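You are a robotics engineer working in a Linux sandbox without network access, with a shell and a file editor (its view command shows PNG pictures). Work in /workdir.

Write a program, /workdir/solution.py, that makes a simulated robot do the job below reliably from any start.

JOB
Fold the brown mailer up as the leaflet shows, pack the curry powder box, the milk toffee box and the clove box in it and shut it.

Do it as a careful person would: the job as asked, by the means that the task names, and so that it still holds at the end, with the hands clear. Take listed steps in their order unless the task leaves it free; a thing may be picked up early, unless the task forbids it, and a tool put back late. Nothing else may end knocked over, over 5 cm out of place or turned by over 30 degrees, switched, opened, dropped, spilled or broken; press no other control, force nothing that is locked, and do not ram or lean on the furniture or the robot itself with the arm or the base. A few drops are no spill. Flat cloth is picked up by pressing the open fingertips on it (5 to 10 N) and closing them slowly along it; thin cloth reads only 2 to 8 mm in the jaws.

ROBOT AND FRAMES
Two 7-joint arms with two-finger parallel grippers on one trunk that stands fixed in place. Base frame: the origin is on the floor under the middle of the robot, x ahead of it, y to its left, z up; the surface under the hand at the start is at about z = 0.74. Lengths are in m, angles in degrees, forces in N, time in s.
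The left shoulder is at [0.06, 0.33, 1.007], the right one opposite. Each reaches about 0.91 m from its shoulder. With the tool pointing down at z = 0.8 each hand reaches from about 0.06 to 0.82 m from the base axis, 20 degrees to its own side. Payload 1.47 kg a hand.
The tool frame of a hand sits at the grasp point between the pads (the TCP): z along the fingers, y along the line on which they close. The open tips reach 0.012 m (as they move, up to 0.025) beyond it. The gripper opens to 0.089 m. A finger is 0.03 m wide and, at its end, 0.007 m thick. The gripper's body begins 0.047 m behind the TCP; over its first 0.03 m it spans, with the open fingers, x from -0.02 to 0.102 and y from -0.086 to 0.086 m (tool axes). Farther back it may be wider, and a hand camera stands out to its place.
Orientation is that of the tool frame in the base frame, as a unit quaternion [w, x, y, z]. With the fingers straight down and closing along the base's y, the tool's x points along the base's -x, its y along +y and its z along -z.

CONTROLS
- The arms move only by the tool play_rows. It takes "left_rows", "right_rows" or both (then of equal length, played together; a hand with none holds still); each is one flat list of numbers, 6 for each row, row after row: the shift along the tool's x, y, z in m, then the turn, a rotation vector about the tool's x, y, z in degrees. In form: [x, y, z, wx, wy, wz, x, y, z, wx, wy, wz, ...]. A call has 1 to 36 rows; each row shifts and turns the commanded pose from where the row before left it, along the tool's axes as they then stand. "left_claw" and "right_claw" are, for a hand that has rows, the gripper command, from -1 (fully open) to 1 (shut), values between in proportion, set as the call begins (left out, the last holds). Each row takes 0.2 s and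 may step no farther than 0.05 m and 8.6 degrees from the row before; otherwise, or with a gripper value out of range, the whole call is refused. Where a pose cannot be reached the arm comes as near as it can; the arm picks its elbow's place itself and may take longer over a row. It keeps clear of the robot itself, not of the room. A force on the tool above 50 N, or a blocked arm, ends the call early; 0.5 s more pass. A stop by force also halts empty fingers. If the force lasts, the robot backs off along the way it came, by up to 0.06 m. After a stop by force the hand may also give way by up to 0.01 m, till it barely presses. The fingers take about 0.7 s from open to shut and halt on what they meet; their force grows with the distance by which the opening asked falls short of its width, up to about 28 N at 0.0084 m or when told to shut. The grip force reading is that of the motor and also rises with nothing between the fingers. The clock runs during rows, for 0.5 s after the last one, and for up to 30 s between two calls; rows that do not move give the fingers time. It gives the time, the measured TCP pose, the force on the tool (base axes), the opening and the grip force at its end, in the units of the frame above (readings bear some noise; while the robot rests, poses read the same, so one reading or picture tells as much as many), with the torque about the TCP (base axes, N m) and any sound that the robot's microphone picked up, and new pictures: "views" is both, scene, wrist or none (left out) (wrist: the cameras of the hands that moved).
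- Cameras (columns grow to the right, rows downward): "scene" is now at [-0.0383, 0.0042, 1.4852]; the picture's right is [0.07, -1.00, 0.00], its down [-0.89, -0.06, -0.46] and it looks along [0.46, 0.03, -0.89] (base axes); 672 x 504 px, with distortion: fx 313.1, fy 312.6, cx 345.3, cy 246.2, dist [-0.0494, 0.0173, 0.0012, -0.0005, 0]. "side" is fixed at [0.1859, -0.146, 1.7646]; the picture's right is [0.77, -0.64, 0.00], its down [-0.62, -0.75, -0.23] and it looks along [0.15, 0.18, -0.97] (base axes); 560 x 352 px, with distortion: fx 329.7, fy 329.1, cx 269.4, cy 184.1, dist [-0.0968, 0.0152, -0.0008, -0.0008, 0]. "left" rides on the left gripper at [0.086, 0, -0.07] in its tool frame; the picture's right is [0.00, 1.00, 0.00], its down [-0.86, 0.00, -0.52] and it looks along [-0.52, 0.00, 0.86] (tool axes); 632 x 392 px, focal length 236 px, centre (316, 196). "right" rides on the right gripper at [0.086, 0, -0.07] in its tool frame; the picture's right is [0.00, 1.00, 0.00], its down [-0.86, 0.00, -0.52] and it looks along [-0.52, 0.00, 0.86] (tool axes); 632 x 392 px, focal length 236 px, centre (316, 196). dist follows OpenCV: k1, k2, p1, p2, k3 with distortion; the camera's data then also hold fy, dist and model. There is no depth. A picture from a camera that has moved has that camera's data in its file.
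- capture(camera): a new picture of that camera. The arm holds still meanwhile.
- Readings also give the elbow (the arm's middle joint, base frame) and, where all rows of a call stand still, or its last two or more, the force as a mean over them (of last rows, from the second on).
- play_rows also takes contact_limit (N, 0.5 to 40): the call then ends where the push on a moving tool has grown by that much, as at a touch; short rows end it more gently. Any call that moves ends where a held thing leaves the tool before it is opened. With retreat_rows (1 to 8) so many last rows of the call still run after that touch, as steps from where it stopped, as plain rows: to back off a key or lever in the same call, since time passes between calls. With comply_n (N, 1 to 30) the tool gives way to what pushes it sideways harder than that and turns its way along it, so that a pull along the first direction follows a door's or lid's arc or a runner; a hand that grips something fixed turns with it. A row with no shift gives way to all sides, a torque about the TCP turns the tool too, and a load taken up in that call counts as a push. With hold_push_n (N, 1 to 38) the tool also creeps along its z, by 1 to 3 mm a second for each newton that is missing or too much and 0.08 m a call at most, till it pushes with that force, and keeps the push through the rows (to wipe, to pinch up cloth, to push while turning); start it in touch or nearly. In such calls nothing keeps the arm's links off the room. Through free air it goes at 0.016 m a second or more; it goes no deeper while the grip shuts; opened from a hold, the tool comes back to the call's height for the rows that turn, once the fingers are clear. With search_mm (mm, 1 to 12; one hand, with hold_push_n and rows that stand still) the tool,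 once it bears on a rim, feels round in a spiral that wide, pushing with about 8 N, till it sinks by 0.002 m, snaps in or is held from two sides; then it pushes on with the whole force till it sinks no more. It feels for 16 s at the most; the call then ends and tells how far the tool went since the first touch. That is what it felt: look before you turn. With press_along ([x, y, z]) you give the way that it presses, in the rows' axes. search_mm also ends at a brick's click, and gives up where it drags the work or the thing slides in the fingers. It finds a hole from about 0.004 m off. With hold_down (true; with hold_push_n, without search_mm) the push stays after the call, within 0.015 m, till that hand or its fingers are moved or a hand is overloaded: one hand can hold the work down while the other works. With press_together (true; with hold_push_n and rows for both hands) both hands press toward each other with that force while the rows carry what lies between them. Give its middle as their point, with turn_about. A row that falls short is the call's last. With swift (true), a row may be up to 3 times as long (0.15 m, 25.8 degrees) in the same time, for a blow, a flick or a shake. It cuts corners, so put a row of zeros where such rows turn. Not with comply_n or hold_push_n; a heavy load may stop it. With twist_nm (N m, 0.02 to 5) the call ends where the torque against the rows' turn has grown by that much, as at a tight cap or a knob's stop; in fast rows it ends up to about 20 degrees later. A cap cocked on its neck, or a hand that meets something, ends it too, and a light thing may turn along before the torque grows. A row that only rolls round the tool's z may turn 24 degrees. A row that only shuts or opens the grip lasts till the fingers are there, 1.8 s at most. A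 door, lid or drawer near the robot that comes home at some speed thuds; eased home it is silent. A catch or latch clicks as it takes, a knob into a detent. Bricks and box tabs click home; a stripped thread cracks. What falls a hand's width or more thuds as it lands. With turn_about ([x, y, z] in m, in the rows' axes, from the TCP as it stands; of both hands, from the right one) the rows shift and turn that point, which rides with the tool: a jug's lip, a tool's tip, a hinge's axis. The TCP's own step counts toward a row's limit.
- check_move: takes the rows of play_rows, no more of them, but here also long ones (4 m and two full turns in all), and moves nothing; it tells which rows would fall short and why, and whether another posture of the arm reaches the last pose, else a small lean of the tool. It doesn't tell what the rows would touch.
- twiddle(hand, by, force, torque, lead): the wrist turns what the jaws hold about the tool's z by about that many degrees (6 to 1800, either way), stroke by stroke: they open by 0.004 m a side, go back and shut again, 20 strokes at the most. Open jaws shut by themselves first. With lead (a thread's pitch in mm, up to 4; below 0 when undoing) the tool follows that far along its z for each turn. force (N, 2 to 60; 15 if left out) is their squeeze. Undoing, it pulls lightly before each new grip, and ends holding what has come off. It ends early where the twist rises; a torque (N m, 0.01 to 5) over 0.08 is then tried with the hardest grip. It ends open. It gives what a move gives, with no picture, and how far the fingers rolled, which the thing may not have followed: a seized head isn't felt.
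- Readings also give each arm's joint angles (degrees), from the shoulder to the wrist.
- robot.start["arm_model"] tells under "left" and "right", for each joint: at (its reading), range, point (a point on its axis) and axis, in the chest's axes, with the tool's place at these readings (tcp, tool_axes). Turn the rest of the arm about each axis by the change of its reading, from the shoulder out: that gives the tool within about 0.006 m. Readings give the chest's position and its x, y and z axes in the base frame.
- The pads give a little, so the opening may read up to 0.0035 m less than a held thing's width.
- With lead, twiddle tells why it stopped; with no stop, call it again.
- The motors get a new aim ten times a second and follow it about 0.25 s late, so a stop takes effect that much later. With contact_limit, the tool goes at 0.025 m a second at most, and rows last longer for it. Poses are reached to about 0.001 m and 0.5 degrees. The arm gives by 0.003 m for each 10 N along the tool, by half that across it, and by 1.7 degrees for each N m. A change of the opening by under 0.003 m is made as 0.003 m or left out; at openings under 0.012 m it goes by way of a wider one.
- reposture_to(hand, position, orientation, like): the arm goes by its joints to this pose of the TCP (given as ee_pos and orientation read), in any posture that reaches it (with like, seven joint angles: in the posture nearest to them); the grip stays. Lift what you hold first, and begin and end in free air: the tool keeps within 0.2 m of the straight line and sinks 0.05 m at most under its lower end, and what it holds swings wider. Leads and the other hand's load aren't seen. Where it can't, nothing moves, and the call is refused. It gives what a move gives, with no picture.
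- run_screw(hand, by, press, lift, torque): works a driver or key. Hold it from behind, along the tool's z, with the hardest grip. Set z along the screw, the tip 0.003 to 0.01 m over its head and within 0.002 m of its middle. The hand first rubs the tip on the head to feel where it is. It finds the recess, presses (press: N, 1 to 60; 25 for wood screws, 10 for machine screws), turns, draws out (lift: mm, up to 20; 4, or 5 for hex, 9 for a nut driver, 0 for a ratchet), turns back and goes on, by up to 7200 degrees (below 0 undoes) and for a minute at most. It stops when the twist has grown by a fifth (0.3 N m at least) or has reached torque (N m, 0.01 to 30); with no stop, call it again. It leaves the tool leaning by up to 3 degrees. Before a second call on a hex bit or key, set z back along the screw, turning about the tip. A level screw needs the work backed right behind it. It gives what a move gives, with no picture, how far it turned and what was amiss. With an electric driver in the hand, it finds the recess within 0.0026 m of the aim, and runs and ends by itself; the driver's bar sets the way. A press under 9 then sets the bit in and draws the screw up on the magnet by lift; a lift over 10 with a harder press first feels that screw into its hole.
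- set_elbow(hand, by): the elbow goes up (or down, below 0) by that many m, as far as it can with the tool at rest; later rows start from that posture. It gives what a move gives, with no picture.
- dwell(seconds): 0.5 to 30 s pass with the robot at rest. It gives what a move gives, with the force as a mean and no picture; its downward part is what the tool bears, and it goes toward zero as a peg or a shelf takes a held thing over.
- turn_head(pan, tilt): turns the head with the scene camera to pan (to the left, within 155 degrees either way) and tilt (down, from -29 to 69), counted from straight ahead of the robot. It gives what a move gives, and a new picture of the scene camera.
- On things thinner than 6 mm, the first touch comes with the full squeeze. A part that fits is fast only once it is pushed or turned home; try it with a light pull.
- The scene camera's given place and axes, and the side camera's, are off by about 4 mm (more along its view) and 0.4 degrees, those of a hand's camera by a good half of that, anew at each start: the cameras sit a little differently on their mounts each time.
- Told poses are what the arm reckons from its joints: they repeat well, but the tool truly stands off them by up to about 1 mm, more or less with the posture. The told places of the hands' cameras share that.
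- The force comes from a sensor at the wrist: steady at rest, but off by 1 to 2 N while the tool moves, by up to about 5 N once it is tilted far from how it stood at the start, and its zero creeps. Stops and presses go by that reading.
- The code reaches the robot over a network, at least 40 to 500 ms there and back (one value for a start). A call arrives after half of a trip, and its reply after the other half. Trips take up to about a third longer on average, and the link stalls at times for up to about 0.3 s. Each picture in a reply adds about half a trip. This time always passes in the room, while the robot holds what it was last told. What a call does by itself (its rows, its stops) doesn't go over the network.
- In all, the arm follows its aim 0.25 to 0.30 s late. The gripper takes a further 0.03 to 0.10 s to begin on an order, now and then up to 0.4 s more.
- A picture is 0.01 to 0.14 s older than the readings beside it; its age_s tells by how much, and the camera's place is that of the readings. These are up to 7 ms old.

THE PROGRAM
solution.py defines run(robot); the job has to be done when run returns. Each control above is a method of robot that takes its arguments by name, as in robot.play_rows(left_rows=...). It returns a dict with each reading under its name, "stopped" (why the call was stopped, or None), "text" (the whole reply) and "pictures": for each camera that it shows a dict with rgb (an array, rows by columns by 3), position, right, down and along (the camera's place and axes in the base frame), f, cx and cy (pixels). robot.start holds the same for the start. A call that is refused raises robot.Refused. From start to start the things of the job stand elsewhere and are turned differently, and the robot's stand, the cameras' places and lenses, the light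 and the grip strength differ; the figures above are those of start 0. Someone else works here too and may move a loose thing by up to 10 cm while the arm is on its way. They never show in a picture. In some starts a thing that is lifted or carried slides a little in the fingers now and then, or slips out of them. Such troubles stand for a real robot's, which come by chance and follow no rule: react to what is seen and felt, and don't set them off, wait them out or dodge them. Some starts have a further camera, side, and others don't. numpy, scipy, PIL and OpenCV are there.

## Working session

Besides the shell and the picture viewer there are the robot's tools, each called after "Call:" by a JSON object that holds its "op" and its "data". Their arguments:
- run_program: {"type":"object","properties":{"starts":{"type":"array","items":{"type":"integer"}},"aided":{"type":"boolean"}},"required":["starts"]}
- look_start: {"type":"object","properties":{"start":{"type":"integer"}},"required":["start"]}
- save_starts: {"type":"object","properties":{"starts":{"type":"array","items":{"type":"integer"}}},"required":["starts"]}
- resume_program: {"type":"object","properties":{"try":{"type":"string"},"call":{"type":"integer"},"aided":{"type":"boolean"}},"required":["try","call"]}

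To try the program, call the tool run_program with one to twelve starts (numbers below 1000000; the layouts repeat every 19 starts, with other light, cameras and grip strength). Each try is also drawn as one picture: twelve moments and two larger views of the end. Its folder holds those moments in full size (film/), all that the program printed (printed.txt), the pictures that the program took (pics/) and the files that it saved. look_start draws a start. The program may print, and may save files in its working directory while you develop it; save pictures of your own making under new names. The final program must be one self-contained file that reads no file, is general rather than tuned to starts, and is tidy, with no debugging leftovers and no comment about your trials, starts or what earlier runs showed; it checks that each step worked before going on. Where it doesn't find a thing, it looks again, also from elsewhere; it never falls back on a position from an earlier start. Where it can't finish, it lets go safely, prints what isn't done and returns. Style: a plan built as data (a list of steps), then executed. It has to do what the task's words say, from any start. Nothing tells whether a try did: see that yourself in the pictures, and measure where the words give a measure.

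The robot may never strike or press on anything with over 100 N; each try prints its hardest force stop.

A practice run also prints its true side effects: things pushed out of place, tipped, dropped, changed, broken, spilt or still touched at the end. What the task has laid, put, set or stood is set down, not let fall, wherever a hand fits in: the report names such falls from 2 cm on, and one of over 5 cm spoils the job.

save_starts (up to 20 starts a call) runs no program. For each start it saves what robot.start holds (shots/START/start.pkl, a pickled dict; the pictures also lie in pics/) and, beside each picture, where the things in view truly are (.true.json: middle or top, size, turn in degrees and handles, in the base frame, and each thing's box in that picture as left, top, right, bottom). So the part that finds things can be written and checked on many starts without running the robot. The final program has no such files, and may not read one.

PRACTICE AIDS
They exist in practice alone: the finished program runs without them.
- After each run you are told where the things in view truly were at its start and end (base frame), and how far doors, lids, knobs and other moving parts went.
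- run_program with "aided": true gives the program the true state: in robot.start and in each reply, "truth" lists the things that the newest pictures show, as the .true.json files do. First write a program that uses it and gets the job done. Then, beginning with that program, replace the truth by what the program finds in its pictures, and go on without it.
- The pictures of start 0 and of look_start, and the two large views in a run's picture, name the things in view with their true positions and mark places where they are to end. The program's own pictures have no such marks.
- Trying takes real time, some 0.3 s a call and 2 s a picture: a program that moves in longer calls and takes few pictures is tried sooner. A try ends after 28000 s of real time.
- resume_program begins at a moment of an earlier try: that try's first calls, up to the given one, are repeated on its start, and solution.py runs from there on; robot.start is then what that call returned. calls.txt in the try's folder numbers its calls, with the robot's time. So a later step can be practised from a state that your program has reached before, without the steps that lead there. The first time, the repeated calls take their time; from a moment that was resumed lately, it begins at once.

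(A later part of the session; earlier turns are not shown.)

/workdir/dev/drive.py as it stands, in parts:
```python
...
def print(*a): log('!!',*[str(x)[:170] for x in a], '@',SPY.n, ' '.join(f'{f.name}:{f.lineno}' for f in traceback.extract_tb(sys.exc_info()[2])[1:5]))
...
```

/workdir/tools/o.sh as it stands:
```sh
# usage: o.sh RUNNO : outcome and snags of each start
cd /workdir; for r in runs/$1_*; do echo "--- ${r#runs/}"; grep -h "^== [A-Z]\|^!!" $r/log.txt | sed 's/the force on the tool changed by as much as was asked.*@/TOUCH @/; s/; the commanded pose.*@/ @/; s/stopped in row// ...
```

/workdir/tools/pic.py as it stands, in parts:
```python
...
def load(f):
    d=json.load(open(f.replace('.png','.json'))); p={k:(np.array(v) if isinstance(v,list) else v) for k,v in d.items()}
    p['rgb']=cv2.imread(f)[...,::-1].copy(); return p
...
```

Call:
{"op": "run_program", "data": {"starts": [199,191,201,193,130], "aided": true}}

```text
start 199: the program ran to its end; ended at 1396 s after 665 calls; force stops 0; side effects: none; picture: runs/076_start199/film.png
truly, at the start (base frame, m): brown mailer middle [0.337, 0.163, 0.741], turned -98.0 degrees; curry powder box middle [0.524, -0.062, 0.75], turned 18.0 degrees; brown mailer inside top [0.341, 0.162, 0.743], turned -98.0 degrees; milk toffee box middle [0.406, -0.136, 0.749], turned 9.0 degrees; clove box middle [0.547, -0.166, 0.749], turned -154.0 degrees; brown mailer left lid wing middle [0.523, 0.245, 0.741], turned to 0.0 degrees (shut 90.0, open 0.0); brown mailer lid middle [0.508, 0.14, 0.741], turned to -0.0 degrees (shut 90.0, open 0.0); brown mailer left back ear middle [0.437, 0.268, 0.741], turned to 0.0 degrees (shut 90.0, open 0.0); brown mailer back wall middle [0.423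, 0.151, 0.741], turned to -0.0 degrees (shut 90.0, open 0.0); brown mailer tuck flap middle [0.589, 0.129, 0.741], turned to -0.0 degrees (shut 90.0, open 0.0); brown mailer left outer wall middle [0.354, 0.288, 0.741], turned to -0.0 degrees (shut 90.0, open 0.0); brown mailer right lid wing middle [0.494, 0.033, 0.741], turned to 0.0 degrees (shut 90.0, open 0.0); brown mailer left wall top middle [0.358, 0.322, 0.741], turned to 0.0 degrees (shut 90.0, open 0.0); brown mailer right back ear middle [0.406, 0.035, 0.741], turned to 0.0 degrees (shut 90.0, open 0.0); brown mailer left inner wall middle [0.363, 0.355, 0.741], turned to 0.0 degrees (shut 90.0, open 0.0); leaflet middle [0.77, 0.078, 0.873], turned -91.0 degrees
truly, at the end (base frame, m): brown mailer middle [0.398, 0.149, 0.741], turned -79.0 degrees; curry powder box middle [0.389, 0.204, 0.753], turned 11.0 degrees; brown mailer inside top [0.402, 0.15, 0.743], turned -79.0 degrees; milk toffee box middle [0.407, 0.096, 0.752], turned 11.0 degrees; clove box middle [0.394, 0.149, 0.752], turned 11.0 degrees; brown mailer left wall top middle [0.38, 0.24, 0.803], turned to 85.4 degrees (shut 90.0, open 0.0); brown mailer right wall top middle [0.416, 0.058, 0.803], turned to 85.6 degrees (shut 90.0, open 0.0); brown mailer left lid wing middle [0.382, 0.232, 0.778], turned to 89.0 degrees (shut 90.0, open 0.0); brown mailer right lid wing middle [0.415, 0.066, 0.778], turned to 89.9 degrees (shut 90.0, open 0.0); brown mailer left outer wall middle [0.379, 0.243, 0.772], turned to 89.6 degrees (shut 90.0, open 0.0); brown mailer right outer wall middle [0.417, 0.055, 0.772], turned to 89.6 degrees (shut 90.0, open 0.0); brown mailer left inner wall middle [0.38, 0.236, 0.773], turned to 93.9 degrees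 (shut 90.0, open 0.0); brown mailer right inner wall middle [0.415, 0.062, 0.773], turned to 93.7 degrees (shut 90.0, open 0.0); brown mailer right front ear middle [0.385, 0.052, 0.771], turned to 89.5 degrees (shut 90.0, open 0.0); brown mailer left front ear middle [0.348, 0.233, 0.771], turned to 89.5 degrees (shut 90.0, open 0.0); brown mailer left back ear middle [0.41, 0.246, 0.77], turned to 89.5 degrees (shut 90.0, open 0.0)
truly, parts that move: brown mailer left lid wing turns from 90 (shut) to 0 (open) degrees: 0 at the start, -0.1 to 152 on the way, 89 at the end; brown mailer lid turns from 90 (shut) to 0 (open) degrees: -0 at the start, -1 to 91.2 on the way, 91.1 at the end; brown mailer left back ear turns from 90 (shut) to 0 (open) degrees: 0 at the start, -22.4 to 132.1 on the way, 89.5 at the end; brown mailer back wall turns from 90 (shut) to 0 (open) degrees: -0 at the start, -0 to 146.2 on the way, 91.2 at the end; brown mailer tuck flap turns from 90 (shut) to 0 (open) degrees: -0 at the start, -0.4 to 121.6 on the way, 88.5 at the end; brown mailer left outer wall turns from 90 (shut) to 0 (open) degrees: -0 at the start, -0 to 90.4 on the way, 89.6 at the end; brown mailer right lid wing turns from 90 (shut) to 0 (open) degrees: 0 at the start, 0 to 153.8 on the way, 89.9 at the end; brown mailer left wall top turns from 90 (shut) to 0 (open) degrees: 0 at the start, 0 to 99 on the way, 85.4 at the end

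start 191: the program ran to its end; ended at 1491 s after 661 calls; force stops 0; side effects: none; picture: runs/076_start191/film.png
truly, at the start (base frame, m): brown mailer middle [0.395, 0.163, 0.741], turned -125.0 degrees; curry powder box middle [0.577, -0.196, 0.75], turned -175.0 degrees; brown mailer inside top [0.398, 0.161, 0.743], turned -125.0 degrees; milk toffee box middle [0.464, -0.135, 0.749], turned 69.0 degrees; clove box middle [0.366, -0.2, 0.749], turned 35.0 degrees; brown mailer back wall middle [0.467, 0.113, 0.741], turned to -0.0 degrees (shut 90.0, open 0.0); brown mailer left outer wall middle [0.467, 0.267, 0.741], turned to -0.0 degrees (shut 90.0, open 0.0); brown mailer front wall middle [0.324, 0.212, 0.741], turned to 0.0 degrees (shut 90.0, open 0.0); brown mailer left back ear middle [0.532, 0.211, 0.741], turned to 0.0 degrees (shut 90.0, open 0.0); brown mailer left wall top middle [0.486, 0.295, 0.741], turned to 0.0 degrees (shut 90.0, open 0.0); brown mailer left front ear middle [0.391, 0.308, 0.741], turned to -0.0 degrees (shut 90.0, open 0.0); brown mailer right outer wall middle [0.323, 0.059, 0.741], turned to -0.0 degrees (shut 90.0, open 0.0); brown mailer lid middle [0.537, 0.065, 0.741], turned to -0.0 degrees (shut 90.0, open 0.0); brown mailer left inner wall middle [0.505, 0.322, 0.741], turned to 0.0 degrees (shut 90.0, open 0.0); brown mailer right back ear middle [0.399, 0.018, 0.741], turned to 0.0 degrees (shut 90.0, open 0.0); brown mailer left lid wing middle [0.598, 0.153, 0.741], turned to 0.0 degrees (shut 90.0, open 0.0)
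truly, at the end (base frame, m): brown mailer middle [0.387, 0.119, 0.741], turned -82.0 degrees; curry powder box middle [0.382, 0.173, 0.753], turned -172.0 degrees; brown mailer inside top [0.391, 0.12, 0.743], turned -82.0 degrees; milk toffee box middle [0.399, 0.063, 0.752], turned -168.0 degrees; clove box middle [0.389, 0.117, 0.752], turned -171.0 degrees; brown mailer left wall top middle [0.374, 0.211, 0.803], turned to 86.1 degrees (shut 90.0, open 0.0); brown mailer right wall top middle [0.401, 0.028, 0.803], turned to 83.0 degrees (shut 90.0, open 0.0); brown mailer left lid wing middle [0.376, 0.203, 0.778], turned to 90.3 degrees (shut 90.0, open 0.0); brown mailer right lid wing middle [0.4, 0.036, 0.778], turned to 89.9 degrees (shut 90.0, open 0.0); brown mailer left outer wall middle [0.374, 0.214, 0.772], turned to 89.6 degrees (shut 90.0, open 0.0); brown mailer right outer wall middle [0.401, 0.024, 0.772], turned to 89.6 degrees (shut 90.0, open 0.0); brown mailer right inner wall middle [0.4, 0.031, 0.773], turned to 96.3 degrees (shut 90.0, open 0.0); brown mailer left inner wall middle [0.375, 0.207, 0.773], turned to 93.2 degrees (shut 90.0, open 0.0); brown mailer left front ear middle [0.343, 0.206, 0.771], turned to 89.5 degrees (shut 90.0, open 0.0); brown mailer right front ear middle [0.369, 0.023, 0.771], turned to 89.5 degrees (shut 90.0, open 0.0); brown mailer right back ear middle [0.431, 0.032, 0.77], turned to 89.5 degrees (shut 90.0, open 0.0)
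truly, parts that move: brown mailer back wall turns from 90 (shut) to 0 (open) degrees: -0 at the start, -0 to 147 on the way, 91.2 at the end; brown mailer left outer wall turns from 90 (shut) to 0 (open) degrees: -0 at the start, -0 to 90.4 on the way, 89.6 at the end; brown mailer front wall turns from 90 (shut) to 0 (open) degrees: 0 at the start, 0 to 144 on the way, 89.2 at the end; brown mailer left back ear turns from 90 (shut) to 0 (open) degrees: 0 at the start, -24.4 to 134.2 on the way, 89.5 at the end; brown mailer left wall top turns from 90 (shut) to 0 (open) degrees: 0 at the start, 0 to 99.2 on the way, 86.1 at the end; brown mailer left front ear turns from 90 (shut) to 0 (open) degrees: -0 at the start, -20.9 to 139.7 on the way, 89.5 at the end; brown mailer right outer wall turns from 90 (shut) to 0 (open) degrees: -0 at the start, -2 to 90.4 on the way, 89.6 at the end; brown mailer lid turns from 90 (shut) to 0 (open) degrees: -0 at the start, -1.2 to 91.2 on the way, 91.1 at the end

start 201: the program ran to its end; ended at 1510 s after 663 calls; force stops 0; side effects: none; picture: runs/076_start201/film.png
truly, at the start (base frame, m): brown mailer middle [0.427, 0.208, 0.741], turned -82.0 degrees; curry powder box middle [0.334, -0.08, 0.75], turned -175.0 degrees; brown mailer inside top [0.431, 0.209, 0.743], turned -82.0 degrees; milk toffee box middle [0.37, -0.202, 0.749], turned 85.0 degrees; clove box middle [0.605, 0.03, 0.749], turned 93.0 degrees; brown mailer left outer wall middle [0.41, 0.334, 0.741], turned to -0.0 degrees (shut 90.0, open 0.0); brown mailer left wall top middle [0.406, 0.367, 0.741], turned to 0.0 degrees (shut 90.0, open 0.0); brown mailer left back ear middle [0.496, 0.336, 0.741], turned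 to 0.0 degrees (shut 90.0, open 0.0); brown mailer left inner wall middle [0.401, 0.4, 0.741], turned to 0.0 degrees (shut 90.0, open 0.0); brown mailer left front ear middle [0.327, 0.313, 0.741], turned to -0.0 degrees (shut 90.0, open 0.0); press spindle middle [0.545, 0.505, 0.789], turned 0.0 degrees; brown mailer back wall middle [0.514, 0.22, 0.741], turned to -0.0 degrees (shut 90.0, open 0.0); brown mailer front wall middle [0.341, 0.197, 0.741], turned to 0.0 degrees (shut 90.0, open 0.0); brown mailer right inner wall middle [0.453, 0.016, 0.741], turned to 0.0 degrees (shut 90.0, open 0.0); brown mailer left lid wing middle [0.584, 0.337, 0.741], turned to 0.0 degrees (shut 90.0, open 0.0); cup lid middle [0.535, -0.322, 0.746], turned 90.0 degrees
truly, at the end (base frame, m): brown mailer middle [0.396, 0.168, 0.741], turned -90.0 degrees; curry powder box middle [0.4, 0.223, 0.753], turned 179.0 degrees; brown mailer inside top [0.4, 0.168, 0.743], turned -90.0 degrees; milk toffee box middle [0.394, 0.112, 0.752], turned -179.0 degrees; clove box middle [0.397, 0.168, 0.752], turned -180.0 degrees; brown mailer left wall top middle [0.396, 0.26, 0.803], turned to 85.3 degrees (shut 90.0, open 0.0); brown mailer right wall top middle [0.396, 0.075, 0.803], turned to 84.2 degrees (shut 90.0, open 0.0); brown mailer left lid wing middle [0.397, 0.252, 0.778], turned to 89.6 degrees (shut 90.0, open 0.0); brown mailer right lid wing middle [0.396, 0.084, 0.778], turned to 90.8 degrees (shut 90.0, open 0.0); brown mailer left outer wall middle [0.397, 0.264, 0.772], turned to 89.6 degrees (shut 90.0, open 0.0); brown mailer left inner wall middle [0.396, 0.257, 0.773], turned to 94.0 degrees (shut 90.0, open 0.0); brown mailer right outer wall middle [0.396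, 0.072, 0.772], turned to 89.6 degrees (shut 90.0, open 0.0); brown mailer left front ear middle [0.365, 0.26, 0.771], turned to 89.5 degrees (shut 90.0, open 0.0); brown mailer right inner wall middle [0.396, 0.079, 0.773], turned to 95.1 degrees (shut 90.0, open 0.0); brown mailer right front ear middle [0.364, 0.075, 0.771], turned to 89.5 degrees (shut 90.0, open 0.0); brown mailer left back ear middle [0.427, 0.26, 0.77], turned to 89.5 degrees (shut 90.0, open 0.0)
truly, parts that move: brown mailer left outer wall turns from 90 (shut) to 0 (open) degrees: -0 at the start, -0 to 90.4 on the way, 89.6 at the end; brown mailer left wall top turns from 90 (shut) to 0 (open) degrees: 0 at the start, 0 to 99.1 on the way, 85.3 at the end; brown mailer left back ear turns from 90 (shut) to 0 (open) degrees: 0 at the start, -21.9 to 134.1 on the way, 89.5 at the end; brown mailer left inner wall turns from 90 (shut) to 0 (open) degrees: 0 at the start, 0 to 109.3 on the way, 94 at the end; brown mailer left front ear turns from 90 (shut) to 0 (open) degrees: -0 at the start, -14 to 137.9 on the way, 89.5 at the end; brown mailer back wall turns from 90 (shut) to 0 (open) degrees: -0 at the start, -0 to 146.1 on the way, 91.2 at the end; brown mailer front wall turns from 90 (shut) to 0 (open) degrees: 0 at the start, 0 to 141.6 on the way, 89.2 at the end; brown mailer right inner wall turns from 90 (shut) to 0 (open) degrees: 0 at the start, 0 to 108.8 on the way, 95.1 at the end

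start 193: the program ran to its end; ended at 1308 s after 699 calls; force stops 0; side effects: none; picture: runs/076_start193/film.png
truly, at the start (base frame, m): brown mailer middle [0.341, 0.214, 0.741], turned -70.0 degrees; curry powder box middle [0.281, -0.033, 0.75], turned -108.0 degrees; brown mailer inside top [0.345, 0.215, 0.743], turned -70.0 degrees; milk toffee box middle [0.473, -0.087, 0.749], turned 85.0 degrees; clove box middle [0.355, -0.174, 0.749], turned 33.0 degrees; leaflet middle [0.758, 0.219, 0.873], turned -86.0 degrees; brown mailer tuck flap middle [0.58, 0.3, 0.741], turned to -0.0 degrees (shut 90.0, open 0.0); brown mailer lid middle [0.503, 0.273, 0.741], turned to -0.0 degrees (shut 90.0, open 0.0); brown mailer right lid wing middle [0.54, 0.172, 0.741], turned to 0.0 degrees (shut 90.0, open 0.0); brown mailer left lid wing middle [0.468, 0.373, 0.741], turned to 0.0 degrees (shut 90.0, open 0.0); press spindle middle [0.495, 0.505, 0.789], turned 0.0 degrees; brown mailer back wall middle [0.423, 0.244, 0.741], turned to -0.0 degrees (shut 90.0, open 0.0); spindle holder middle [0.495, 0.505, 0.766], turned -90.0 degrees; brown mailer right back ear middle [0.462, 0.133, 0.741], turned to 0.0 degrees (shut 90.0, open 0.0); brown mailer left back ear middle [0.382, 0.354, 0.741], turned to 0.0 degrees (shut 90.0, open 0.0); brown mailer right inner wall middle [0.407, 0.032, 0.741], turned to 0.0 degrees (shut 90.0, open 0.0)
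truly, at the end (base frame, m): brown mailer middle [0.313, 0.306, 0.797], turned -105.0 degrees; curry powder box middle [0.338, 0.352, 0.787], turned -15.0 degrees; brown mailer inside top [0.315, 0.305, 0.793], turned -105.0 degrees; milk toffee box middle [0.438, 0.135, 0.749], turned -162.0 degrees; clove box middle [0.355, -0.174, 0.749], turned 33.0 degrees; brown mailer right front ear middle [0.313, 0.21, 0.832], turned to 89.5 degrees (shut 90.0, open 0.0); brown mailer right wall top middle [0.348, 0.201, 0.806], turned to 82.6 degrees (shut 90.0, open 0.0); brown mailer right outer wall middle [0.318, 0.205, 0.801], turned to 89.6 degrees (shut 90.0, open 0.0); brown mailer right inner wall middle [0.321, 0.212, 0.802], turned to 96.7 degrees (shut 90.0, open 0.0); brown mailer front wall middle [0.334, 0.3, 0.857], turned to 90.8 degrees (shut 90.0, open 0.0); brown mailer right back ear middle [0.321, 0.208, 0.77], turned to 89.5 degrees (shut 90.0, open 0.0); brown mailer left front ear middle [0.359, 0.389, 0.832], turned to 89.5 degrees (shut 90.0, open 0.0); brown mailer right lid wing middle [0.405, 0.171, 0.759], turned to 2.3 degrees (shut 90.0, open 0.0); brown mailer left wall top middle [0.395, 0.38, 0.806], turned to 85.8 degrees (shut 90.0, open 0.0); brown mailer left outer wall middle [0.366, 0.391, 0.801], turned to 89.6 degrees (shut 90.0, open 0.0); brown mailer left inner wall middle [0.365, 0.384, 0.802], turned to 93.5 degrees (shut 90.0, open 0.0)
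truly, parts that move: brown mailer tuck flap turns from 90 (shut) to 0 (open) degrees: -0 at the start, -0 to 4.5 on the way, 0.3 at the end; brown mailer lid turns from 90 (shut) to 0 (open) degrees: -0 at the start, -1.1 to 14.1 on the way, -0.7 at the end; brown mailer right lid wing turns from 90 (shut) to 0 (open) degrees: 0 at the start, 0 to 6.9 on the way, 2.3 at the end; brown mailer left lid wing turns from 90 (shut) to 0 (open) degrees: 0 at the start, 0 to 1.4 on the way, 1.4 at the end; brown mailer back wall turns from 90 (shut) to 0 (open) degrees: -0 at the start, -0 to 146 on the way, 90.6 at the end; brown mailer right back ear turns from 90 (shut) to 0 (open) degrees: 0 at the start, -21.8 to 130.6 on the way, 89.5 at the end; brown mailer left back ear turns from 90 (shut) to 0 (open) degrees: 0 at the start, -21.8 to 133.2 on the way, 89.5 at the end; brown mailer right inner wall turns from 90 (shut) to 0 (open) degrees: 0 at the start, 0 to 109 on the way, 96.7 at the end

start 130: the program ran to its end; ended at 1401 s after 667 calls; force stops 0; side effects: none; picture: runs/076_start130/film.png
truly, at the start (base frame, m): brown mailer middle [0.393, 0.181, 0.741], turned -68.0 degrees; curry powder box middle [0.267, -0.065, 0.75], turned 118.0 degrees; brown mailer inside top [0.397, 0.183, 0.743], turned -68.0 degrees; milk toffee box middle [0.37, -0.11, 0.749], turned 32.0 degrees; clove box middle [0.499, -0.144, 0.749], turned 53.0 degrees; brown mailer back wall middle [0.474, 0.214, 0.741], turned to -0.0 degrees (shut 90.0, open 0.0); brown mailer right inner wall middle [0.465, 0.002, 0.742], turned to 0.0 degrees (shut 90.0, open 0.0); brown mailer right wall top middle [0.453, 0.033, 0.741], turned to -0.0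 degrees (shut 90.0, open 0.0); brown mailer front wall middle [0.313, 0.149, 0.741], turned to 0.0 degrees (shut 90.0, open 0.0); brown mailer left outer wall middle [0.346, 0.299, 0.741], turned to -0.0 degrees (shut 90.0, open 0.0); brown mailer left back ear middle [0.429, 0.322, 0.741], turned to 0.0 degrees (shut 90.0, open 0.0); brown mailer right back ear middle [0.516, 0.104, 0.741], turned to 0.0 degrees (shut 90.0, open 0.0); brown mailer right outer wall middle [0.44, 0.064, 0.741], turned to 0.0 degrees (shut 90.0, open 0.0); brown mailer lid middle [0.553, 0.245, 0.741], turned to -0.0 degrees (shut 90.0, open 0.0); brown mailer left wall top middle [0.334, 0.33, 0.741], turned to 0.0 degrees (shut 90.0, open 0.0); brown mailer right front ear middle [0.357, 0.041, 0.741], turned to -0.0 degrees (shut 90.0, open 0.0)
truly, at the end (base frame, m): brown mailer middle [0.403, 0.157, 0.741], turned -90.0 degrees; curry powder box middle [0.406, 0.213, 0.753], turned 180.0 degrees; brown mailer inside top [0.407, 0.157, 0.743], turned -90.0 degrees; milk toffee box middle [0.404, 0.101, 0.752], turned 1.0 degrees; clove box middle [0.402, 0.158, 0.752], turned -179.0 degrees; brown mailer right wall top middle [0.404, 0.064, 0.803], turned to 83.8 degrees (shut 90.0, open 0.0); brown mailer left wall top middle [0.403, 0.25, 0.803], turned to 86.5 degrees (shut 90.0, open 0.0); brown mailer right lid wing middle [0.404, 0.072, 0.778], turned to 89.0 degrees (shut 90.0, open 0.0); brown mailer left lid wing middle [0.403, 0.242, 0.778], turned to 89.5 degrees (shut 90.0, open 0.0); brown mailer right outer wall middle [0.404, 0.061, 0.772], turned to 89.6 degrees (shut 90.0, open 0.0); brown mailer left outer wall middle [0.403, 0.253, 0.772], turned to 89.6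 degrees (shut 90.0, open 0.0); brown mailer right inner wall middle [0.404, 0.068, 0.773], turned to 95.5 degrees (shut 90.0, open 0.0); brown mailer left inner wall middle [0.403, 0.246, 0.773], turned to 92.8 degrees (shut 90.0, open 0.0); brown mailer right front ear middle [0.372, 0.064, 0.771], turned to 89.5 degrees (shut 90.0, open 0.0); brown mailer left front ear middle [0.371, 0.25, 0.771], turned to 89.5 degrees (shut 90.0, open 0.0); brown mailer left back ear middle [0.433, 0.25, 0.77], turned to 89.5 degrees (shut 90.0, open 0.0)
truly, parts that move: brown mailer back wall turns from 90 (shut) to 0 (open) degrees: -0 at the start, -0 to 146.9 on the way, 91.2 at the end; brown mailer right inner wall turns from 90 (shut) to 0 (open) degrees: 0 at the start, 0 to 109.1 on the way, 95.5 at the end; brown mailer right wall top turns from 90 (shut) to 0 (open) degrees: -0 at the start, -1.1 to 98.5 on the way, 83.8 at the end; brown mailer front wall turns from 90 (shut) to 0 (open) degrees: 0 at the start, 0 to 143.2 on the way, 89.2 at the end; brown mailer left outer wall turns from 90 (shut) to 0 (open) degrees: -0 at the start, -0 to 90.4 on the way, 89.6 at the end; brown mailer left back ear turns from 90 (shut) to 0 (open) degrees: 0 at the start, -23.9 to 133 on the way, 89.5 at the end; brown mailer right back ear turns from 90 (shut) to 0 (open) degrees: 0 at the start, -23.9 to 133.4 on the way, 89.5 at the end; brown mailer right outer wall turns from 90 (shut) to 0 (open) degrees: 0 at the start, -3.4 to 90.4 on the way, 89.6 at the end
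```

```bash
cd /workdir; sh tools/o.sh 076 | cut -c1-170 | head -24; awk '/^== 7 /{f=1} f{print}' runs/076_start193/log.txt | cut -c1-150 | head -75
```

```text
--- 076_start130
== END lW=90 rW=89
--- 076_start191
!! pack the milk toffee box:  6 (right hand): TOUCH @ 437 pack:1386 pick_up:1377 go:459 play:595
== END lW=90 rW=90
--- 076_start193
!! pack the milk toffee box:  6 (right hand): TOUCH @ 461 pack:1424 go:459 play:595
!! checking after: pack the milk toffee box: the right hand did not get where it was sent @ 473 box_inside:1605 go:459 play:604
!! pack the milk toffee box:  6 (right hand): TOUCH @ 526 pack:1386 pick_up:1377 go:459 play:595
!! checking after: pack the milk toffee box: the right hand did not get where it was sent @ 541 box_inside:1605 go:459 play:604
!! making room to pack the milk toffee box:  1 (left hand): TOUCH @ 565 make_room:1040 grip_side_wall:1186 go:459 play:595
!! pack the milk toffee box:  6 (right hand): TOUCH @ 585 pack:1386 pick_up:1377 go:459 play:595
!! making room to pack the milk toffee box:  2 (left hand): TOUCH @ 612 make_room:1040 grip_side_wall:1186 go:459 play:595
!! pack the milk toffee box:  6 (right hand): TOUCH @ 632 pack:1386 pick_up:1377 go:459 play:595
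!! making room to pack the milk toffee box:  1 (left hand): TOUCH @ 659 make_room:1040 grip_side_wall:1186 go:459 play:595
!! pack the milk toffee box:  6 (right hand): TOUCH @ 679 pack:1386 pick_up:1377 go:459 play:595
== GAVE UP F=91 rW=2
--- 076_start199
!! pack the clove box:  6 (right hand): the held thing left the tool @ 469 pack:1403 go:459 play:597
== END lW=89 rW=90
--- 076_start201
== END lW=90 rW=91
== 7 pack the curry powder box n 387 t 842
388 perch r[-20. -149.9 199.6] F[0.6 0.8 0. ] g0.0  
389 perch r[-17.5 -268.5 319.2] F[0.3 0.3 -0.3]  
391 perch r[-20. -150.3 198.9] F[0.6 0.6 -0.1]  
   >> 392 r [371.  186.4   3.9] err [ 0.3 -0.3 -0. ] sup 0.93 [0.2 0.3 0.2] lI=94 lO=90 lTop=86 rFE=90 rI=98 rO=90 rTop=82
   PLACE [371.  186.4   3.9] -> [395.  202.4   0. ] crowding [0.] [0.] depth [201.1]
393 stand_aside r[-18.7 -269.7 319.7] F[0.5 0.5 -0.3]  
   >> 394 l [371.5 186.6   4.1] err [0.9 0.  0.2] sup 0.94 [0.2 0.3 0.2] B=89 F=89 lBE=90 lFE=90 lI=94 lO=90 lTop=86
395 grip_side_wall l[-10.1 92.5 79.4] F[-0.7 0.5 0.2] g30.1  
396 grip_side_wall l[-10.1 92.1 29.4] F[-0.8 0.3 0.2]  
397 grasp l[-10.4 92.1 29.1] F[-0.8 0.2 0.2] g9.5  
398 make_room l[21. 106.5 28.9] F[-0.7 0.1 -0. ]  
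399 make_room l[-10.2 91.9 29.2] F[-0.7 0.1 -0.2] g32.5  
400 make_room l[-10.7 91.7 139.1] F[-0.9 0.2 0. ]  
401 perch l[-18.6 149.5 199.9] F[-0.8 0.3 0.2] g0.0  
   >> 402 l [395.7 202.4   0.5] err [0.4 0.8 0.3] sup 0.92 [0.2 0.4 0.2] B=89 F=89 lBE=90 lFE=90 lI=94 lO=90 lTop=86
403 perch r[-19.8 -149.1 319.5] F[0.1 0.6 0.3] g0.0  
404 perch r[-20.4 -149.8 198.8] F[0.9 0.9 -0.1]  
   >> 405 r [395.4 200.8   0.1] err [ 0.1 -0.8 -0.1] sup 0.98 [0.2 0.3 0.2] lI=94 lO=90 lTop=86 rFE=90 rI=98 rO=90 rTop=82
406 seek_box r[39.8 -229.3 281.4] F[0.6 1.2 -0.3] g88.9  
408 perch r[-18.8 -150.1 269. ] F[0.3 0.7 -0.2] g0.0  
409 perch r[-0.6 -268.2 319.6] F[0.5 0.7 -0.3]  
411 perch r[-21. -150.6 199.8] F[0.1 0.9 -0.3]  
   GRASP curry powder box [73.3  0.  60. ] [278.6 -33.8  73.3] err [-1.4 -0.8  0.3]
412 pick_up r[-20.9 -249.8 200. ] F[0.5 0.5 -0.2]  
413 pick_up r[-117.9 -231.4 172.3] F[0.3 0.8 -0.2] g88.9  
415 pick_up r[-115.2 -233.2 62.4] F[0.3 0.7 -0.3] g59.8  
   GRASP curry powder box [72.8  0.  60. ] [279.2 -33.5  72.8] err [-0.8 -0.5 -0.2]
417 pick_up r[-115.2 -233.7 38.6] F[0.6 0.7 -0.3] g59.8  
418 pick_up r[-115.9 -233.4 11.3] F[0.7 0.4 -0.7]  
419 grasp r[-116.1 -234.3 8.7] F[0.6 0.5 -0.1] g39.9  
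420 pack r[-115.7 -235.1 39.1] F[0.5 0.7 -1. ]  
421 pack r[3.9 -199.9 83.3] F[0.4 0.5 -0.6]  
   >> 422 l [395.8 202.2   0.5] err [0.4 0.5 0.3] sup 0.95 [0.2 0.4 0.2] lO=90 lTop=86 rBE=90 rFE=90 rI=98 rO=90 rTop=82
423 pack r[3.2 36.5 101.4] F[0.4 0.8 -0.4]  
424 pack r[2.9 37. 39.8] F[0.5 0.7 -0.6]  
425 lower r[3.1 36.4 12. ] F[0.7 0.8 0.3] TOUCH 
426 pack r[2.9 36.4 12.7] F[0.4 0.8 -0.1] g45.8  
427 pack r[2.1 36.2 50.8] F[0.2 0.6 -0.1]  
428 pack r[2.6 -3.2 44.6] F[0.5 0.5 -0.4] g0.0  
429 pack r[2.6 -3.2 12.8] F[0.2 0.9 0. ]  
430 pack r[2.3 21.8 12.6] F[0.4 0.6 0.1]  
431 pack r[2. -0.3 49.2] F[0.5 0.9 -0.3]  
432 perch r[-18.4 -149.8 200.9] F[0.6 0.5 -0.1] g0.0  
433 perch r[-0.5 -269.6 320.3] F[0.3 0.8 -0.3]  
435 perch r[-21. -150.1 200.4] F[0.4 1.2 0. ]  
   >> 436 r [395.3 201.2   0.2] err [-0.  -0.8  0.1] sup 0.98 [0.2 0.3 0.2] lI=94 lO=90 lTop=86 rFE=90 rI=98 rO=90 rTop=82
437 box_inside r[0.5 -0.4 181.8] F[0.5 0.7 -0.1] g88.9  
439 perch r[-20.8 -149.6 200.4] F[0.3 0.5 0.2] g0.0  
== 8 pack the milk toffee box n 439 t 930
   >> 440 r [395.6 200.9   0.3] err [ 0.3 -1.1  0.1] sup 0.96 [0.2 0.3 0.2] lFE=90 lI=94 lO=90 lTop=86 rI=98 rO=90 rTop=82
   PLACE [395.6 200.9   0.3] -> None crowding [0.] [0.] depth [201.8]
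   >> 441 r [395.5 201.3   0.3] err [ 0.2 -0.7  0.2] sup 0.98 [0.2 0.3 0.2] lFE=90 lI=94 lO=90 lTop=86 rI=98 rO=90 rTop=82
   GRASP milk toffee box [85.2  0.  62. ] [472.2 -88.1  85.2] err [-0.8 -1.1  0.2]
442 pick_up r[-19.8 -250.1 200.8] F[0.7 0.7 -0.2]  
443 pick_up r[75.6 -286.1 171.5] F[0.8 0.7 -0.5] g88.9  
445 pick_up r[74.5 -288.3 63.3] F[0.4 1.4 -0.1] g61.6  
   GRASP milk toffee box [85.  0. 62.] [472.9 -99.5  85. ] err [-0.1 14.5  0. ]
447 pick_up r[76. -300.5 39.1] F[0.5 0.9 0.1] g61.6  
448 pick_up r[75.9 -300.1 12.9] F[0.7 0.7 -0.1]  
449 grasp r[76. -300.9 9.9] F[0.6 0.8 -0. ] g42.0  
450 pack r[75.5 -301.8 40.4] F[0.6 0.7 -0.8]  
451 pack r[-0.4 -200.3 84.8] F[0.4 0.7 -0.8]  
   >> 452 l [395.8 202.4   0.5] err [0.5 0.4 0.4] sup 0.90 [0.2 0.4 0.2] lO=90 lTop=86 rBE=90 rFE=90 rI=98 rO=90 rTop=82
453 pack r[-0.8 -35.8 101.9] F[0.4 0.6 -1.1]  
454 pack r[-0.8 -36.3 40.2] F[0.4 0.7 -0.8]  
455 lower r[-0.8 -36.4 16.1] F[0.4 0.4 -0.6] TOUCH 
456 pack r[-0.1 -35.3 14.2] F[-0. -1.5 6.9]  
457 pack r[-0.1 -35.8 14.2] F[1.1 -0.7 3.9]  
458 pack r[-0.4 -35.8 15.1] F[0.6 0.7 0.1] g47.9  
459 pack r[-1.5 -36.1 47.5] F[0.4 0.8 -0.2]  
460 pack r[0.5 5.3 43.7] F[0.9 1.1 0.2] g0.0  
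461 pack r[0.6 5.1 27.1] F[0.5 0.6 0.3] TOUCH 
!! pack the milk toffee box: stopped in row 6 (right hand): the force on the tool changed by as much as was asked; the commanded pose now lies on the 
462 let_go r[0.7 5.1 27.1] F[0.3 0.6 0.1] g0.0  
```

```bash
cd /workdir; awk '/^462 /{f=1} f{print}' runs/076_start193/log.txt | cut -c1-130 | head -72 | grep -v "perch\|stand_aside"; python3 - <<'EOF'
import pickle,glob
for f in sorted(glob.glob('/workdir/runs/076_start193/cap_*.pkl')):
    n=int(f.split('cap_')[1][:3])
    if 440<n<545:
        T=pickle.load(open(f,'rb'))['truth']; print(n,f[-9:-4],*[(k[:4],T[k]['centre'],T[k]['yaw'],T[k].get('tilt')) for k in('milk toffee box','brown mailer') if k in T])
EOF
ls runs/076_start193/pics | grep png | awk -F_ '$1>480 && $1<600' | tr '\n' ' '
```

```text
462 let_go r[0.7 5.1 27.1] F[0.3 0.6 0.1] g0.0  
463 let_go r[-18.7 4.7 93.8] F[0.3 0.7 -0.2]  
464 let_go r[-18.1 5.6 270.5] F[0.3 0.9 0.2]  
466 let_go l[-18.6 149.9 199.9] F[-0.9 0.5 0.5] g0.0  
467 let_go l[-18.9 149.7 270.5] F[-1. 0.5 0.2]  
468 let_go l[-19.4 149.8 277.9] F[-1.2 0.2 0.3]  
   >> 469 r [374.1 319.2  12. ] err [-0.2 -0.9 -0.1] sup 1.00 [0.2 0.3 0.2] B=89 F=89 lBE=90 lI=94 lO=90 lTop=86 rTop=82
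   >> 472 r [374.1 319.4  12. ] err [-0.  -0.4 -0. ] sup 0.93 [0.2 0.3 0.2] F=89 lTop=86 rBE=90 rFE=90 rI=97 rO=90 rTop=82
473 box_inside (0) r[3.5 -54.8 192.1] F[0.8 -5.2 -0.1] g88.9 ERR[14 -53 11 0 6 0] J[31 54 62 65 -55 81 -106]  
!! checking after: pack the milk toffee box: the right hand did not get where it was sent @ 473 box_inside:1605 go:459 play:604
474 let_go r[3.2 -54.7 192.2] F[0.9 -4.9 -0.2] g88.9  
475 let_go (8) r[-9.7 -55.8 254.5] F[-2.4 -8.5 -8.3]  
476 let_go (18) r[-10.1 -58.2 262.3] F[-2.1 -8.4 -17.3]  
   >> 481 r [374.  318.6  11.9] err [ 0.  -1.4 -0.1] sup 0.99 [0.3 0.4 0.2] lI=94 lO=90 lTop=86 rFE=90 rI=97 rO=90 rTop=82
   >> 484 r [374.1 319.2  11.9] err [-0.  -0.6 -0.1] sup 0.97 [0.2 0.3 0.2] F=89 lTop=86 rBE=90 rFE=90 rI=97 rO=90 rTop=82
485 box_inside r[2.9 -1.2 180.9] F[1.5 0.3 0. ] g88.9  
   >> 489 r [374.  319.6  12. ] err [-0.2 -0.2 -0. ] sup 0.93 [0.2 0.3 0.2] F=89 lTop=86 rBE=90 rFE=90 rI=97 rO=90 rTop=82
   PLACE [374.  319.6  12. ] -> [326.  231.6 -12. ] crowding [0.] [0.] depth [132.]
   >> 493 l [374.9 320.2  12.1] err [0.9 0.2 0.1] sup 0.93 [0.3 0.7 0.2] lBE=90 lFE=90 lI=94 lO=90 lTop=86
494 grip_side_wall l[-10.1 92.1 79.5] F[-0.5 0.4 -0.1] g30.1  
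495 grip_side_wall l[-10. 92. 30.] F[-0.8 0.7 0.5]  
496 grasp l[-9.8 92. 29.7] F[-0.8 0.7 0.5] g9.5  
497 make_room l[-38.1 12.2 29.7] F[-0.8 0.7 0.2]  
498 make_room l[-10.3 92.4 30. ] F[-0.9 0.3 0. ] g32.5  
499 make_room l[-9.1 92. 140.2] F[-1. 0.7 -0.2]  
   >> 502 l [325.8 230.9 -12. ] err [ 0.7 -0.3  0. ] sup 0.89 [0.2 0.4 0.2] F=89 lBE=90 lFE=90 lI=94 lO=90 lTop=86
   >> 507 r [325.  230.3 -12.3] err [-0.  -0.7 -0.2] sup 0.97 [0.2 0.3 0.2] lFE=90 lI=94 lO=90 lTop=86 rI=97 rO=90 rTop=82
508 seek_box r[39.1 -230.1 282. ] F[-0.5 1. -0.1] g88.6  
514 seek_box r[59.5 -279.7 281.8] F[0.1 0.8 -0.1] g88.9  
   GRASP milk toffee box [18.1  0.  62. ] [439.9 152.9  18.1] err [-1.1 -3.1  0.1]
520 pick_up r[-20.3 -249.2 200.1] F[0.1 1.1 -0.1]  
521 pick_up r[132.1 -46.8 176.7] F[1.9 0.1 7. ] g89.2  
523 pick_up r[128.4 -45.3 64.1] F[0.1 0.8 0.3] g61.9  
   GRASP milk toffee box [13.7  0.  62. ] [441.8 156.3  13.7] err [-2.2 -2.7 -0.3]
525 pick_up r[130.8 -47.4 38.9] F[0. 0.9 -0.1] g61.9  
526 pick_up r[131. -46.8 22.1] F[0.3 0.3 2.2] TOUCH 
!! pack the milk toffee box: stopped in row 6 (right hand): the force on the tool changed by as much as was asked; the commanded p
527 let_go l[-20.1 151.9 199.6] F[-1. 0.2 0. ] g0.0  
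528 let_go l[-20.5 152.2 270. ] F[-0.8 0.2 0.3]  
529 let_go l[-20.3 152. 277.7] F[-0.7 0.1 0.2]  
530 let_go r[130.5 -47.2 21.8] F[0.2 1.3 2. ] g61.9  
531 let_go r[147.6 -39.4 87.9] F[0.2 1. 0. ]  
532 let_go r[147.5 -40. 185.3] F[0.2 0.7 -0.3]  
   >> 537 r [372.6 311.  -18. ] err [ 47.1 -15.3   0.1] sup 0.69 [0.3 0.5 0.2] F=90 lBE=90 lFE=90 lI=94 lO=90 lTop=86 rBE=90 rFE=9
441 right ('milk', [0.473, -0.087, 0.749], 85.0, 0) ('brow', [0.395, 0.202, 0.741], -90.0, 0)
444 right ('milk', [0.473, -0.087, 0.749], 85.0, 0) ('brow', [0.395, 0.202, 0.741], -90.0, 0)
446 right ('milk', [0.473, -0.114, 0.749], 85.0, 0) ('brow', [0.395, 0.202, 0.741], -90.0, 0)
452 _left ('milk', [0.443, 0.003, 0.824], -177.0, 0) ('brow', [0.395, 0.202, 0.741], -90.0, 0)
469 right ('milk', [0.442, 0.169, 0.749], -177.0, 0) ('brow', [0.374, 0.32, 0.741], -78.0, 0)
472 right ('milk', [0.442, 0.169, 0.749], -177.0, 0) ('brow', [0.374, 0.32, 0.741], -78.0, 0)
481 right ('milk', [0.442, 0.169, 0.749], -177.0, 0) ('brow', [0.374, 0.32, 0.741], -78.0, 0)
484 right ('milk', [0.442, 0.169, 0.749], -177.0, 0) ('brow', [0.374, 0.32, 0.741], -78.0, 0)
486 right ('milk', [0.442, 0.169, 0.749], -177.0, 0) ('brow', [0.374, 0.32, 0.741], -78.0, 0)
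489 right ('milk', [0.442, 0.169, 0.749], -177.0, 0) ('brow', [0.374, 0.32, 0.741], -78.0, 0)
493 _left ('milk', [0.442, 0.169, 0.749], -177.0, 0) ('brow', [0.374, 0.32, 0.741], -78.0, 0)
502 _left ('milk', [0.441, 0.156, 0.749], -162.0, 0) ('brow', [0.325, 0.231, 0.741], -102.0, 0)
507 right ('milk', [0.441, 0.156, 0.749], -162.0, 0) ('brow', [0.325, 0.231, 0.741], -102.0, 0)
509 right ('milk', [0.441, 0.156, 0.749], -162.0, 0) ('brow', [0.325, 0.231, 0.741], -102.0, 0)
515 right ('milk', [0.441, 0.156, 0.749], -162.0, 0) ('brow', [0.325, 0.231, 0.741], -102.0, 0)
522 right ('milk', [0.444, 0.159, 0.749], -166.0, 0) ('brow', [0.333, 0.284, 0.754], -86.0, 13)
524 right ('milk', [0.444, 0.159, 0.749], -166.0, 0) ('brow', [0.314, 0.33, 0.797], -108.0, 81)
537 right ('milk', [0.443, 0.158, 0.749], -166.0, 0) ('brow', [0.314, 0.33, 0.797], -108.0, 82)
540 right ('milk', [0.443, 0.158, 0.749], -166.0, 0) ('brow', [0.314, 0.33, 0.797], -108.0, 82)
489_right.png 491_right.png 493_right.png 494_right.png 497_right.png 499_right.png 505_left.png 523_right.png 526_right.png 535_right.png 538_right.png 540_right.png 543_right.png 548_left.png 557_left.png 562_right.png 564_right.png 570_right.png 578_right.png 580_right.png 593_right.png 596_right.png 
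```

```bash
cd /workdir; grep -n "def find_box" -B14 -A42 src/b_vision.py | cut -d- -f2- | cut -c1-140
```

```text
    pale = alike & (along > kind.pale) & (cv2.dilate(view.silhouette(mailer), np.ones((5, 5))) == 0)
    return [ndimage.binary_dilation(full, iterations=reach, mask=pale) for reach in (0, 2)]


def filled(tinted):
    """Each patch of the map filled out to its hull, with soft edges."""
    labels, _ = ndimage.label(cv2.dilate(tinted.astype(np.uint8), np.ones((3, 3))))
    blobs = np.zeros(tinted.shape, np.float32)
    for index in np.flatnonzero(np.bincount(labels[tinted], minlength=1) > 25):
        pixels = np.argwhere(tinted & (labels == index))[:, ::-1].astype(np.int32)
        cv2.fillConvexPoly(blobs, cv2.convexHull(pixels), 1)
    return cv2.GaussianBlur(blobs, (0, 0), 0.8)


218:def find_box(name, view, mailer, middle, span):
    """The box of this name within span of middle (a point on what it lies on), or None."""
    kind = BOXES[name]
    grid = level_grid(middle + [0, 0, kind.height / 2], span, 2)
    outline = mirrored([(-kind.length / 2, kind.width / 2), (kind.length / 2, kind.width / 2)])
    box, best = Body({"box": Panel(None, (0, 0), 0, outline)}, kind.height, middle[2]), Fit(None, 0.5, {})
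    for blobs in map(filled, box_colours(name, view, mailer)):
        labels, count = ndimage.label(sample(blobs, view.project(grid)) > 0.5)
        for index in range(1, count + 1):
            (x, y), sides, yaw = cv2.minAreaRect(grid[labels == index][:, :2].astype(np.float32))
            if abs(max(sides) - kind.length - 10) < 30 and abs(min(sides) - kind.width - 10) < 30:
                guess = box.changed({"x": x, "y": y, "yaw": yaw + 90 * (sides[0] < sides[1])})
                found = fit(guess, [view], {"x": 15, "y": 15, "yaw": 20}, lambda _: (blobs, blobs), slack=2.5)
                if view.shows(found.body):
                    best = max(best, found, key=lambda trial: trial.support)
        if best.support > 0.85:
            break
    return best.body
```

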